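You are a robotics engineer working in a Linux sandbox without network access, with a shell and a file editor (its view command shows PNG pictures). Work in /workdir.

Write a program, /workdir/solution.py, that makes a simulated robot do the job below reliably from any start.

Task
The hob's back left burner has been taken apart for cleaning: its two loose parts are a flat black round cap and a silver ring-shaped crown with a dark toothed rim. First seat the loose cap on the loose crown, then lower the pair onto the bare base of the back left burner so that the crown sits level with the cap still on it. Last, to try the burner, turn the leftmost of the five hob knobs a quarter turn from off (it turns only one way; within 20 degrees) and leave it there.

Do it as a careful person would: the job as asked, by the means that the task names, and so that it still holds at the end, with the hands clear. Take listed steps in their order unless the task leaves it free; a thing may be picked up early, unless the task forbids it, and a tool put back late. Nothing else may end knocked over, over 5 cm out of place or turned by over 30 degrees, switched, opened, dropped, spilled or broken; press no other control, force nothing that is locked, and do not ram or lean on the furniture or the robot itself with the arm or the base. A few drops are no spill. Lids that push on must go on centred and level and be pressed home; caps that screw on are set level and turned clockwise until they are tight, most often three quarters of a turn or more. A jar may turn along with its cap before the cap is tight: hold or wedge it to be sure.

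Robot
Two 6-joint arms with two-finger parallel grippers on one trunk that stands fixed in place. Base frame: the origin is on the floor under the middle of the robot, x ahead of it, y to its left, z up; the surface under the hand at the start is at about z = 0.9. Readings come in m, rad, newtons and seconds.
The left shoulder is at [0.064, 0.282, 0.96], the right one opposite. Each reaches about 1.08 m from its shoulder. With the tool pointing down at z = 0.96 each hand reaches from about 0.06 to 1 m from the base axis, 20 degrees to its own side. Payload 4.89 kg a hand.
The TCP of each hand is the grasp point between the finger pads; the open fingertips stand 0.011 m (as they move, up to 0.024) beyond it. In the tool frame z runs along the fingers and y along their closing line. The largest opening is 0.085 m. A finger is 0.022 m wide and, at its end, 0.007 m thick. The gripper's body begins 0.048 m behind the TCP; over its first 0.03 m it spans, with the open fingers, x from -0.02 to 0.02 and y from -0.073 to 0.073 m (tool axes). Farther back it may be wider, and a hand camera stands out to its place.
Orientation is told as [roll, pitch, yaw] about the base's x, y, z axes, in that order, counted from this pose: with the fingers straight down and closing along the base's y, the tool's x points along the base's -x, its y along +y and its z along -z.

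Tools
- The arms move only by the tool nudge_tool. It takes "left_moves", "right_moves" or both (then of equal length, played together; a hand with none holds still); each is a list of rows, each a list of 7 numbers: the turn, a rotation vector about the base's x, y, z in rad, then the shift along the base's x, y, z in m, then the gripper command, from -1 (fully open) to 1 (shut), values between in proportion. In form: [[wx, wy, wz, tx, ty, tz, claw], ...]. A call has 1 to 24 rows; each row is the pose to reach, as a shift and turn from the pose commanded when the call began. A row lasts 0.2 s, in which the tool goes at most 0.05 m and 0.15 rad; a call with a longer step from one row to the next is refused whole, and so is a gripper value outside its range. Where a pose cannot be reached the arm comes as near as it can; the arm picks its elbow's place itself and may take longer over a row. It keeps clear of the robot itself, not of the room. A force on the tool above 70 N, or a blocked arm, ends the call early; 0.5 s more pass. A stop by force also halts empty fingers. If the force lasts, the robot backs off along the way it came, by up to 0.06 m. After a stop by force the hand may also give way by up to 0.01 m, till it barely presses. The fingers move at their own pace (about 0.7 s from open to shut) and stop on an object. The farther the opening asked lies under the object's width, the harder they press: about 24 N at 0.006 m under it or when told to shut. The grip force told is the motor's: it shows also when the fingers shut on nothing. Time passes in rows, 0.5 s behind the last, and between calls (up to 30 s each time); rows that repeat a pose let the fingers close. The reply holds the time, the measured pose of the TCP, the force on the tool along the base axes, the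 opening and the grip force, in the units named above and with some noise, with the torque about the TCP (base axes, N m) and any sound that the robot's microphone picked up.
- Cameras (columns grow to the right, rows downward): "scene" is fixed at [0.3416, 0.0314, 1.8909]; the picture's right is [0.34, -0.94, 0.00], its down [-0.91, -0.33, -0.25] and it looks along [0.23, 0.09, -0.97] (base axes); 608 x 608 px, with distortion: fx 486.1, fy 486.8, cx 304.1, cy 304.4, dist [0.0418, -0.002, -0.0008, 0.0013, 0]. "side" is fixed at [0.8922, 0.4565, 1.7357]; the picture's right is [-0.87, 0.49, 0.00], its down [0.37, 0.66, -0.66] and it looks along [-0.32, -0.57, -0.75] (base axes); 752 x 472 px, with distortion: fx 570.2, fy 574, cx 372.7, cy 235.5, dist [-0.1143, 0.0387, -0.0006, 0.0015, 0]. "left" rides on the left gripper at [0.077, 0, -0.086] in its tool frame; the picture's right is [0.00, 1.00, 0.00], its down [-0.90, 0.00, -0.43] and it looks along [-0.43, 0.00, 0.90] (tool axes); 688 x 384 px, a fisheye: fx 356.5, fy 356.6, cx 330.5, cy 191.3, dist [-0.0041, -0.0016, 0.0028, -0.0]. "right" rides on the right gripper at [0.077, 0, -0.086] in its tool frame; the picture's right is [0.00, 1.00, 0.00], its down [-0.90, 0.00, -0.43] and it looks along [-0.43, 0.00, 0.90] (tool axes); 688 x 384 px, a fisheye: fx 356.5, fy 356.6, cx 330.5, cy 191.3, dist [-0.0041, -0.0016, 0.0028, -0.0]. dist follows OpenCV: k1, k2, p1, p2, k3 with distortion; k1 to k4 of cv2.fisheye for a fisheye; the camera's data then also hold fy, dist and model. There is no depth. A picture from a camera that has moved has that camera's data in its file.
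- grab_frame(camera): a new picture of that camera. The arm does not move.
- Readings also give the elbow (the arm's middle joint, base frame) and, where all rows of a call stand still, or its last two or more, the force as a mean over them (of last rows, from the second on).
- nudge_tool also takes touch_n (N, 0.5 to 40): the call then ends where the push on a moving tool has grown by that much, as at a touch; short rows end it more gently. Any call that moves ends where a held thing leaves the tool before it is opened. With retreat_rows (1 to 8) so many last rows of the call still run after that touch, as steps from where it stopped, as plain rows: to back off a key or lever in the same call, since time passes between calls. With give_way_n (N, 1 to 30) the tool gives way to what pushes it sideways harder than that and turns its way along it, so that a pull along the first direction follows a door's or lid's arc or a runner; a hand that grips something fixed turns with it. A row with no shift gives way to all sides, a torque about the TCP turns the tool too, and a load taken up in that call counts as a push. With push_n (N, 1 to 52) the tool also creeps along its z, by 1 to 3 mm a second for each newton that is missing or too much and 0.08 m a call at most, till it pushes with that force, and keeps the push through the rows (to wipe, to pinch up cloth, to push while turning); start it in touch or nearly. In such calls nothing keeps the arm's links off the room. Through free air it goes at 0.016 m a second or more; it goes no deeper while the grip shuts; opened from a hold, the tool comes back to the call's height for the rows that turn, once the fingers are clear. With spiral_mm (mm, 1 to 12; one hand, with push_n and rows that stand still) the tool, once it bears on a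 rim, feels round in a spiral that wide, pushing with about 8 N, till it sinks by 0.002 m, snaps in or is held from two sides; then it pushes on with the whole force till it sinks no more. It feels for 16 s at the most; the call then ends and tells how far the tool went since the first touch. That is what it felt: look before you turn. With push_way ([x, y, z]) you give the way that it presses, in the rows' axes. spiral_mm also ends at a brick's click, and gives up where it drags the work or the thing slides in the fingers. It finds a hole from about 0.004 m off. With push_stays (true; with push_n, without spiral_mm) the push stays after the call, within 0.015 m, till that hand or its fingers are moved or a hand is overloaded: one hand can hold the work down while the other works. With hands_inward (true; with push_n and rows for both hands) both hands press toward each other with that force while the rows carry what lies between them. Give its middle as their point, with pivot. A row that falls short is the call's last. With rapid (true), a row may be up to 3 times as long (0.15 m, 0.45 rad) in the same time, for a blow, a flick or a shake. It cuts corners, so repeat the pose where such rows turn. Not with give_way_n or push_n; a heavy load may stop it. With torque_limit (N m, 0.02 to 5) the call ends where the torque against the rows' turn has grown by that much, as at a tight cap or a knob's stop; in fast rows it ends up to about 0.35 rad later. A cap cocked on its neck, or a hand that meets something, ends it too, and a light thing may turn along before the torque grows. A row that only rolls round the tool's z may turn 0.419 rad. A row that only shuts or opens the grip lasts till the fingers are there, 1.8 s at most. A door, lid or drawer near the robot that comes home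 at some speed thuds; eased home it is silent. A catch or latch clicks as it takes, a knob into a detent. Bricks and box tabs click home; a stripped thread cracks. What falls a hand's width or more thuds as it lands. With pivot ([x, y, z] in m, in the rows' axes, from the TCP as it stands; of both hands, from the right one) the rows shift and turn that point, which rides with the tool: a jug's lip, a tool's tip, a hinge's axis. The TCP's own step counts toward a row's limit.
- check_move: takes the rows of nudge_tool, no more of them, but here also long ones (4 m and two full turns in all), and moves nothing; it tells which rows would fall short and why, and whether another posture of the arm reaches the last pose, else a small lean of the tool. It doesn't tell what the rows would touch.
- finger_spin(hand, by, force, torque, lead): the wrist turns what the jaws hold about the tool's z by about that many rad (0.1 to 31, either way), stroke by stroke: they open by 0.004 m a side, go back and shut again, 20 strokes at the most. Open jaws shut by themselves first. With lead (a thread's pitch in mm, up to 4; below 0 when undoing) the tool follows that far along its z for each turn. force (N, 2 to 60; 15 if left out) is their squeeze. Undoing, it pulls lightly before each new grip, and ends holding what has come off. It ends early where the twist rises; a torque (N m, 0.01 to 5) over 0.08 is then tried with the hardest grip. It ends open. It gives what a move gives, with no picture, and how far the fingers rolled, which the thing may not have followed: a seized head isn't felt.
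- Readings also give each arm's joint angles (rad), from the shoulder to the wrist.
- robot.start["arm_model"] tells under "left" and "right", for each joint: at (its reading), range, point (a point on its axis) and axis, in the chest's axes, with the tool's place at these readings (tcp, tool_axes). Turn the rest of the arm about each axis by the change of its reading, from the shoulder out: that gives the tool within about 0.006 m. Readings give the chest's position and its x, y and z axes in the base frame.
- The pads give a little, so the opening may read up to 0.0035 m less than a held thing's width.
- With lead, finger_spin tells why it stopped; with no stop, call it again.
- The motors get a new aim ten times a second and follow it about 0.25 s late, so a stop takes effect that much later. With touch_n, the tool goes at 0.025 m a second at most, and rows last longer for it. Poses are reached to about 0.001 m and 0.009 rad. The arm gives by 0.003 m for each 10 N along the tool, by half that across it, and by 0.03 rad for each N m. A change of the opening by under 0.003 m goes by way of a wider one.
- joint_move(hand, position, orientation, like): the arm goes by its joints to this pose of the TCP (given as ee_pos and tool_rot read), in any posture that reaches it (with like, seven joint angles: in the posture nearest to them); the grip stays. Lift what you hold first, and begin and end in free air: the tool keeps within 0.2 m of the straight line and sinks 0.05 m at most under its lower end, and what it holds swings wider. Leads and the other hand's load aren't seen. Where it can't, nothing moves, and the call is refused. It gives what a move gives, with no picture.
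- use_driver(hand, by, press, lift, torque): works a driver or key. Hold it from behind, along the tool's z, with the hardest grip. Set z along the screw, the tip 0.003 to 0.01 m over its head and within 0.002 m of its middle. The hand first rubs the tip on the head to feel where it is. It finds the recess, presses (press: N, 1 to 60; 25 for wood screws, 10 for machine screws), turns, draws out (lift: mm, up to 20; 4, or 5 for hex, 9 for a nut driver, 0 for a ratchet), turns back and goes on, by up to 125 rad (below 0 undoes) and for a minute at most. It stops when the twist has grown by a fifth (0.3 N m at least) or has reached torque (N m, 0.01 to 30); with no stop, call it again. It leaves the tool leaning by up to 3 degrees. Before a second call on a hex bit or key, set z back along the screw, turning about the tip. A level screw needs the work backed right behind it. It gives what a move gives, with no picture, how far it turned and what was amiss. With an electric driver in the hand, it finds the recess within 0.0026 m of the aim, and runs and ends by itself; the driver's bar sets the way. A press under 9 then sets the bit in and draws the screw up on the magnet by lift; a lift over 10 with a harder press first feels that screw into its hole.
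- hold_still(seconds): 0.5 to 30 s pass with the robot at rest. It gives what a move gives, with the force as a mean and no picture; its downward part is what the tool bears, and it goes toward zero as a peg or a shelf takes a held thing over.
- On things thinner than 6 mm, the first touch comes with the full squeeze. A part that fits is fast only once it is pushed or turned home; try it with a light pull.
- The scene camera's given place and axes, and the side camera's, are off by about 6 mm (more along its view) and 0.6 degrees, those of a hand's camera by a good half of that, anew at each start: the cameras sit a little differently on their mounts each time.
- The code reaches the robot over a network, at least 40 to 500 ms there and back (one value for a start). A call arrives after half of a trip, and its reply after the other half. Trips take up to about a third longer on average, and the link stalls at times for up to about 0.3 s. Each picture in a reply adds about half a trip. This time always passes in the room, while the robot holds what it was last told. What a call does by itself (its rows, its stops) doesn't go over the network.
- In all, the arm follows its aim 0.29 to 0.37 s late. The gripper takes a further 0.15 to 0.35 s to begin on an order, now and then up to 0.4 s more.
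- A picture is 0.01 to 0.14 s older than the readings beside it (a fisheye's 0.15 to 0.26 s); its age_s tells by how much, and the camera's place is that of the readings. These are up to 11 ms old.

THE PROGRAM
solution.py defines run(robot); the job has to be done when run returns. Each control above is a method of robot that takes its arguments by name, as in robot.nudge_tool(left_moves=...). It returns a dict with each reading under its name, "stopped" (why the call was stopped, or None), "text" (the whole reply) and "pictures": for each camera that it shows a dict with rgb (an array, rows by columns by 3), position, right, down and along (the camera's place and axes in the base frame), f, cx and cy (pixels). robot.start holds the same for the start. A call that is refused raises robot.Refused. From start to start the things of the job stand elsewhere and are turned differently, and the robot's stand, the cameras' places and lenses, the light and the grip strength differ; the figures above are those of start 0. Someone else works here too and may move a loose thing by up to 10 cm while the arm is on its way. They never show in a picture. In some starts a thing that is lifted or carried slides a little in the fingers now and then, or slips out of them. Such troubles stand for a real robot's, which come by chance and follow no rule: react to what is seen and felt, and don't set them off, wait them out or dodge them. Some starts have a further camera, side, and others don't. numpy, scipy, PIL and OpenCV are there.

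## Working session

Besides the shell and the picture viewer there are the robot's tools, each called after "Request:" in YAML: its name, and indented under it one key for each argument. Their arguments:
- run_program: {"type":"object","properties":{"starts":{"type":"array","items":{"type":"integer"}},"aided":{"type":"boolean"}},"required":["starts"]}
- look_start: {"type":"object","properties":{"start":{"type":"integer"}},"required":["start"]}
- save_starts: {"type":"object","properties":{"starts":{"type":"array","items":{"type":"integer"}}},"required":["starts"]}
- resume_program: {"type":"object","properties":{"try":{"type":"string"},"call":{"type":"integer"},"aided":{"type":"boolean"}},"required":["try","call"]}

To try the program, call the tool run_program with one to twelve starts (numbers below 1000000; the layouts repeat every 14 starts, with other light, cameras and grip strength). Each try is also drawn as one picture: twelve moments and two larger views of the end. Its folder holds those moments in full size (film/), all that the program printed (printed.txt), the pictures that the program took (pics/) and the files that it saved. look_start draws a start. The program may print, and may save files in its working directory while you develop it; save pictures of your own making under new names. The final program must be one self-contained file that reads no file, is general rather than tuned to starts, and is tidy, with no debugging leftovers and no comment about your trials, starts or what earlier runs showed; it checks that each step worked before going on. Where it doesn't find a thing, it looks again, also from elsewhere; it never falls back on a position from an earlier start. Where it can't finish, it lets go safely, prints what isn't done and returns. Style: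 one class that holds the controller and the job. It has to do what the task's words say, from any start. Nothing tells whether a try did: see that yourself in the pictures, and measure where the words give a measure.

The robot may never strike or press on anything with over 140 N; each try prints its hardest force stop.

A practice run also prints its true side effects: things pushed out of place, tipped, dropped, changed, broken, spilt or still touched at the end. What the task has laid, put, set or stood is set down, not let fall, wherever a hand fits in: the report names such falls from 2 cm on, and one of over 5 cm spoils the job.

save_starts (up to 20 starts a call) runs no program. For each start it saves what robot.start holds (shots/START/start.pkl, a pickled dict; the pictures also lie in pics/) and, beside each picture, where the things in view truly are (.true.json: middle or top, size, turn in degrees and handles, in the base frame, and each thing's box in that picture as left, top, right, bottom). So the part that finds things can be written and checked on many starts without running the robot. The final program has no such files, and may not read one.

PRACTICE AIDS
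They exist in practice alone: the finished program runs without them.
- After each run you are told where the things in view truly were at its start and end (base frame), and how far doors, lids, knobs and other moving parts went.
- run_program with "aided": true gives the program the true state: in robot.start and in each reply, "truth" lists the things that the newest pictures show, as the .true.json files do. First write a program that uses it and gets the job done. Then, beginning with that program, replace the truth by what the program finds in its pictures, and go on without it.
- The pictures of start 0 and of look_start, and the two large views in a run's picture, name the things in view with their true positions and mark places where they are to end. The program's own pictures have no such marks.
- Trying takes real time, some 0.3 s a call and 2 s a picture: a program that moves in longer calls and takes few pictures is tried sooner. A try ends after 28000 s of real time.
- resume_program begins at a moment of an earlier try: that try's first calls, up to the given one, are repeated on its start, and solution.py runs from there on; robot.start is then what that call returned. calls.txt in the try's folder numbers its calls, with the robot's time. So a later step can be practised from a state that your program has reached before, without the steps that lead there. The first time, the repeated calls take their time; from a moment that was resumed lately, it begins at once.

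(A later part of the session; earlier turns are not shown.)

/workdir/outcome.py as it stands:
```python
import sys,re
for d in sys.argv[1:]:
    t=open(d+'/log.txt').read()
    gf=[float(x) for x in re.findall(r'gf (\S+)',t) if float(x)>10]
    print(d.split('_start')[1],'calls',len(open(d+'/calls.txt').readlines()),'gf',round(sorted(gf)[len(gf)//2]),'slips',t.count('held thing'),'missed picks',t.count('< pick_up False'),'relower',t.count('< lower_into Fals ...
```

View /workdir/runs/022_start5001/film.png

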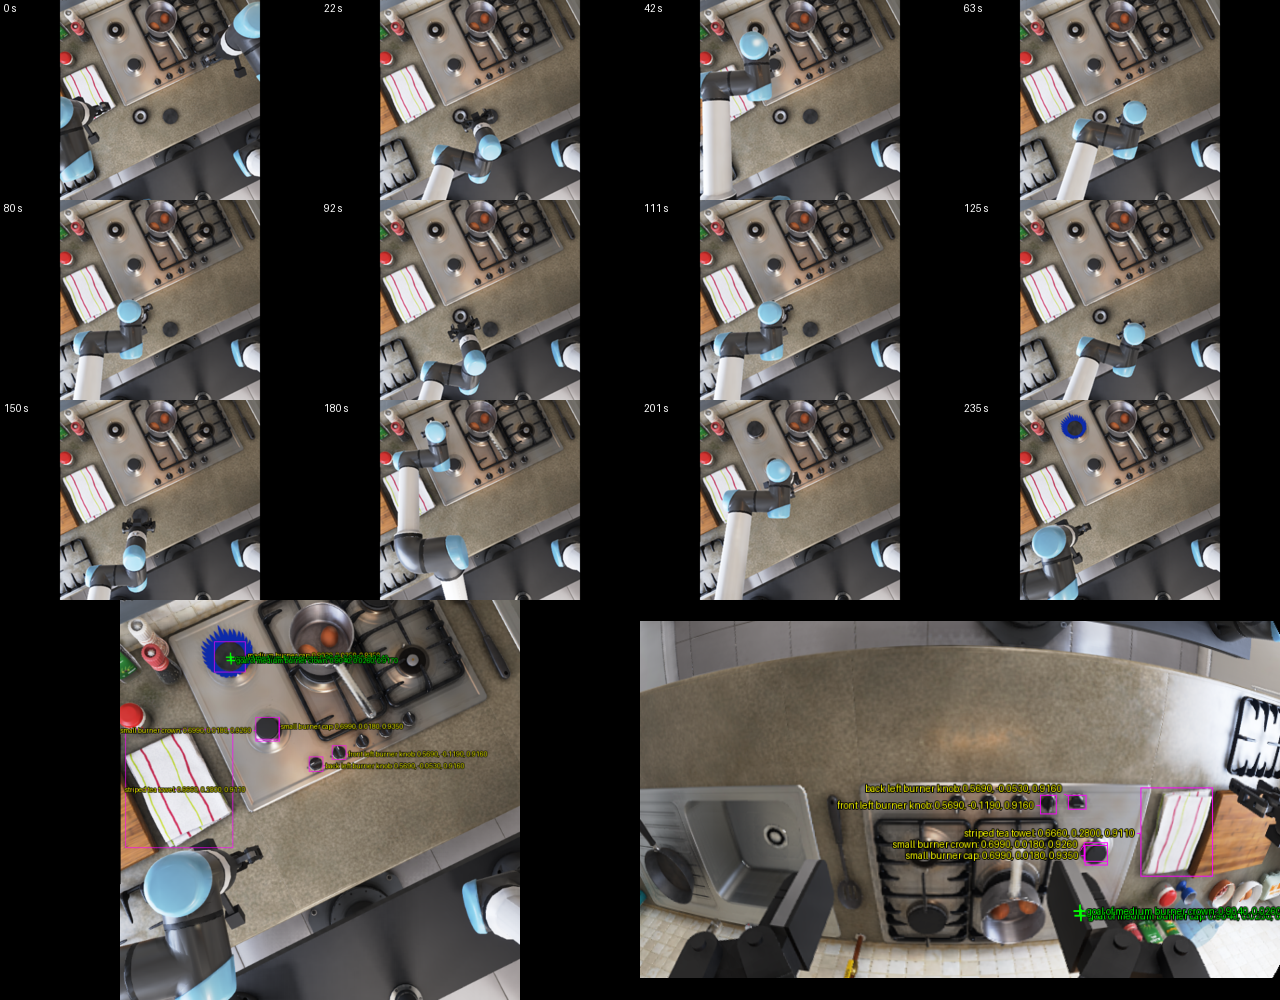

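View /workdir/runs/022_start5002/film.png

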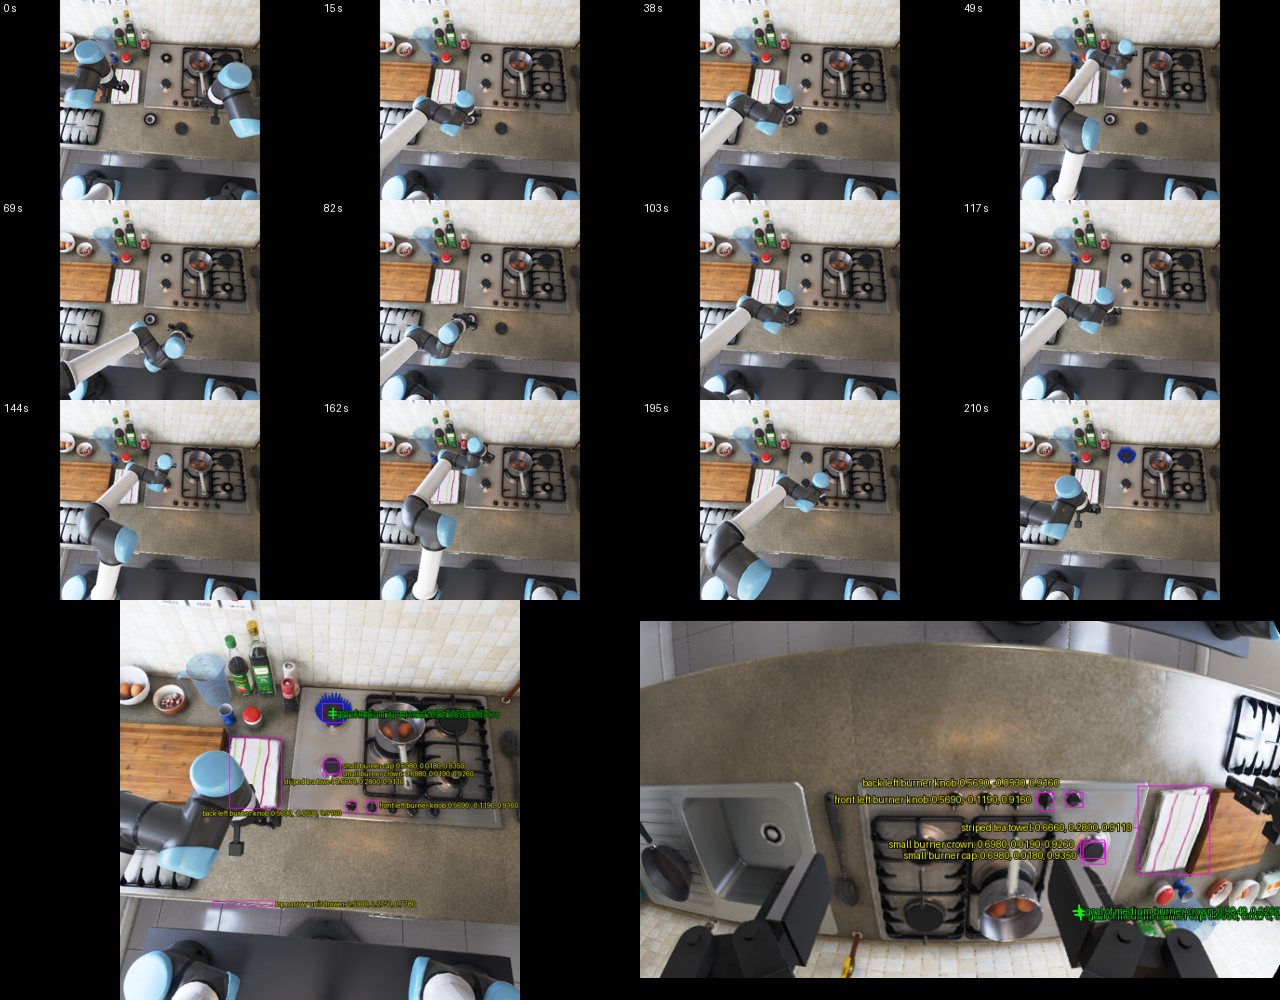

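```bash
cd /workdir && cut -c1-200 runs/022_start5001/calls.txt | sed -n 40,140p; ls runs/022_start5001/pics | head -80; cat runs/022_start5001/printed.txt
```

```text
40 65.7 s nudge_tool
41 66.0 s grab_frame
42 68.4 s nudge_tool
43 68.6 s grab_frame
44 75.0 s check_move
45 76.2 s nudge_tool
46 78.3 s nudge_tool
47 79.9 s nudge_tool
48 80.2 s grab_frame
49 83.0 s nudge_tool
50 83.2 s grab_frame
51 85.6 s nudge_tool
52 85.9 s grab_frame
53 91.9 s check_move
54 94.5 s nudge_tool
55 94.8 s grab_frame
56 95.6 s check_move
57 97.7 s nudge_tool
58 99.3 s nudge_tool
59 99.6 s grab_frame
60 102.3 s nudge_tool
61 102.6 s grab_frame
62 105.0 s nudge_tool
63 105.2 s grab_frame
64 105.7 s check_move
65 106.9 s nudge_tool
66 109.0 s nudge_tool
67 110.6 s nudge_tool
68 110.8 s grab_frame
69 113.6 s nudge_tool
70 113.9 s grab_frame
71 116.3 s nudge_tool
72 116.5 s grab_frame
73 117.1 s check_move
74 117.4 s check_move
75 118.7 s nudge_tool
76 120.8 s nudge_tool
77 122.3 s nudge_tool
78 124.7 s nudge_tool
79 126.8 s nudge_tool
80 127.0 s grab_frame
81 129.1 s nudge_tool
82 130.9 s nudge_tool
83 131.2 s grab_frame
84 133.7 s nudge_tool
85 134.0 s grab_frame
86 135.6 s nudge_tool
87 137.0 s nudge_tool
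88 140.9 s nudge_tool
89 143.0 s nudge_tool
90 145.0 s nudge_tool
91 145.3 s check_move
92 146.9 s nudge_tool
93 147.2 s grab_frame
94 150.0 s nudge_tool
95 150.2 s grab_frame
96 152.6 s nudge_tool
97 152.9 s grab_frame
98 157.2 s nudge_tool
99 159.6 s nudge_tool
100 161.8 s nudge_tool
101 162.1 s grab_frame
102 164.2 s nudge_tool
103 166.0 s nudge_tool
104 169.4 s nudge_tool
105 171.7 s nudge_tool
106 173.7 s nudge_tool
107 174.0 s grab_frame
108 175.4 s nudge_tool
109 179.4 s nudge_tool
110 181.3 s nudge_tool
111 183.3 s nudge_tool
112 183.5 s check_move
113 183.8 s check_move
114 185.4 s nudge_tool
115 185.7 s grab_frame
116 188.1 s nudge_tool
117 188.3 s grab_frame
118 190.7 s nudge_tool
119 191.0 s grab_frame
120 194.9 s nudge_tool
121 197.2 s nudge_tool
122 201.0 s nudge_tool
123 204.8 s nudge_tool
124 205.1 s grab_frame
125 207.8 s nudge_tool
126 210.2 s nudge_tool
127 212.9 s nudge_tool
128 215.1 s nudge_tool
129 218.9 s nudge_tool
130 222.5 s nudge_tool
131 225.2 s nudge_tool
132 227.2 s nudge_tool
133 229.0 s nudge_tool
134 229.2 s grab_frame
135 230.7 s nudge_tool
136 234.5 s nudge_tool
000_left.json
000_left.png
000_right.json
000_right.png
000_scene.json
000_scene.png
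000_side.json
000_side.png
004_left.json
004_left.png
007_left.json
007_left.png
010_left.json
010_left.png
012_left.json
012_left.png
015_left.json
015_left.png
019_left.json
019_left.png
022_left.json
022_left.png
024_left.json
024_left.png
027_left.json
027_left.png
032_left.json
032_left.png
035_left.json
035_left.png
037_left.json
037_left.png
043_left.json
043_left.png
047_left.json
047_left.png
049_left.json
049_left.png
052_left.json
052_left.png
058_left.json
058_left.png
061_left.json
061_left.png
064_left.json
064_left.png
068_left.json
068_left.png
073_left.json
073_left.png
075_left.json
075_left.png
078_left.json
078_left.png
083_left.json
083_left.png
086_left.json
086_left.png
088_left.json
088_left.png
098_left.json
098_left.png
101_left.json
101_left.png
104_left.json
104_left.png
113_left.json
113_left.png
116_left.json
116_left.png
118_left.json
118_left.png
123_left.json
123_left.png
130_left.json
130_left.png
139_left.json
139_left.png
141_left.json
141_left.png
Done: the burner is together and its knob is turned a quarter turn.
```

```bash
cd /workdir && python3 - <<'E'
from PIL import Image, ImageDraw
import glob
fs=sorted(glob.glob('runs/022_start5001/pics/*_left.png'))
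names=['007','022','043','047','049','052','058','061','064','068','073','075','078','083','086','088','098','101','104','113']
W,H=344,192
sheet=Image.new('RGB',(W*4,H*5))
for i,n in enumerate(names):
    im=Image.open(f'runs/022_start5001/pics/{n}_left.png').convert('RGB').resize((W,H))
    ImageDraw.Draw(im).text((4,4),n,fill=(255,255,0))
    sheet.paste(im,((i%4)*W,(i//4)*H))
sheet.save('my/sheet_5001.png')
E
python3 outcome.py runs/021_* 2>&1 | tail -30
```

```text
3001 calls 126 gf 34 slips 0 missed picks 0 relower 0 calib 1 Done: the burner is 
3002 calls 150 gf 43 slips 0 missed picks 1 relower 0 calib 1 Done: the burner is 
3003 calls 115 gf 24 slips 0 missed picks 0 relower 0 calib 1 Done: the burner is 
3004 calls 245 gf 35 slips 3 missed picks 0 relower 0 calib 1 Done: the burner is 
3005 calls 128 gf 22 slips 0 missed picks 0 relower 0 calib 1 Done: the burner is 
3006 calls 115 gf 19 slips 0 missed picks 0 relower 0 calib 1 Done: the burner is 
3007 calls 116 gf 32 slips 0 missed picks 0 relower 0 calib 1 Done: the burner is 
3008 calls 116 gf 36 slips 0 missed picks 0 relower 0 calib 1 Done: the burner is 
3009 calls 149 gf 20 slips 1 missed picks 1 relower 0 calib 2 Done: the burner is 
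3010 calls 115 gf 38 slips 0 missed picks 0 relower 0 calib 1 Done: the burner is 
3011 calls 132 gf 43 slips 0 missed picks 0 relower 0 calib 2 Done: the burner is 
3012 calls 116 gf 26 slips 0 missed picks 0 relower 0 calib 1 Done: the burner is 
```

View /workdir/my/sheet_5001.png

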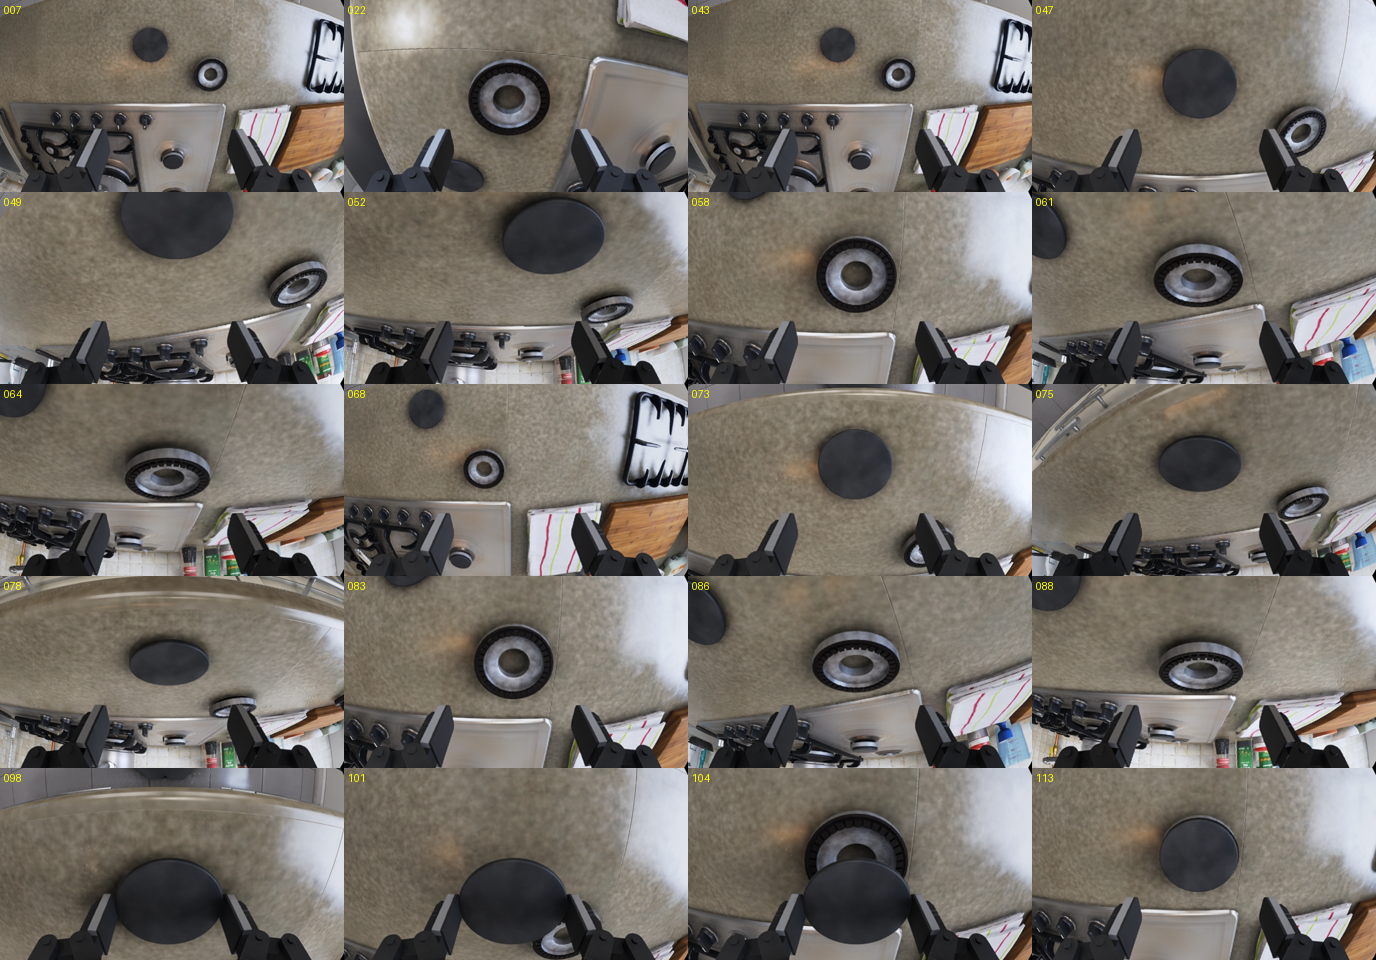

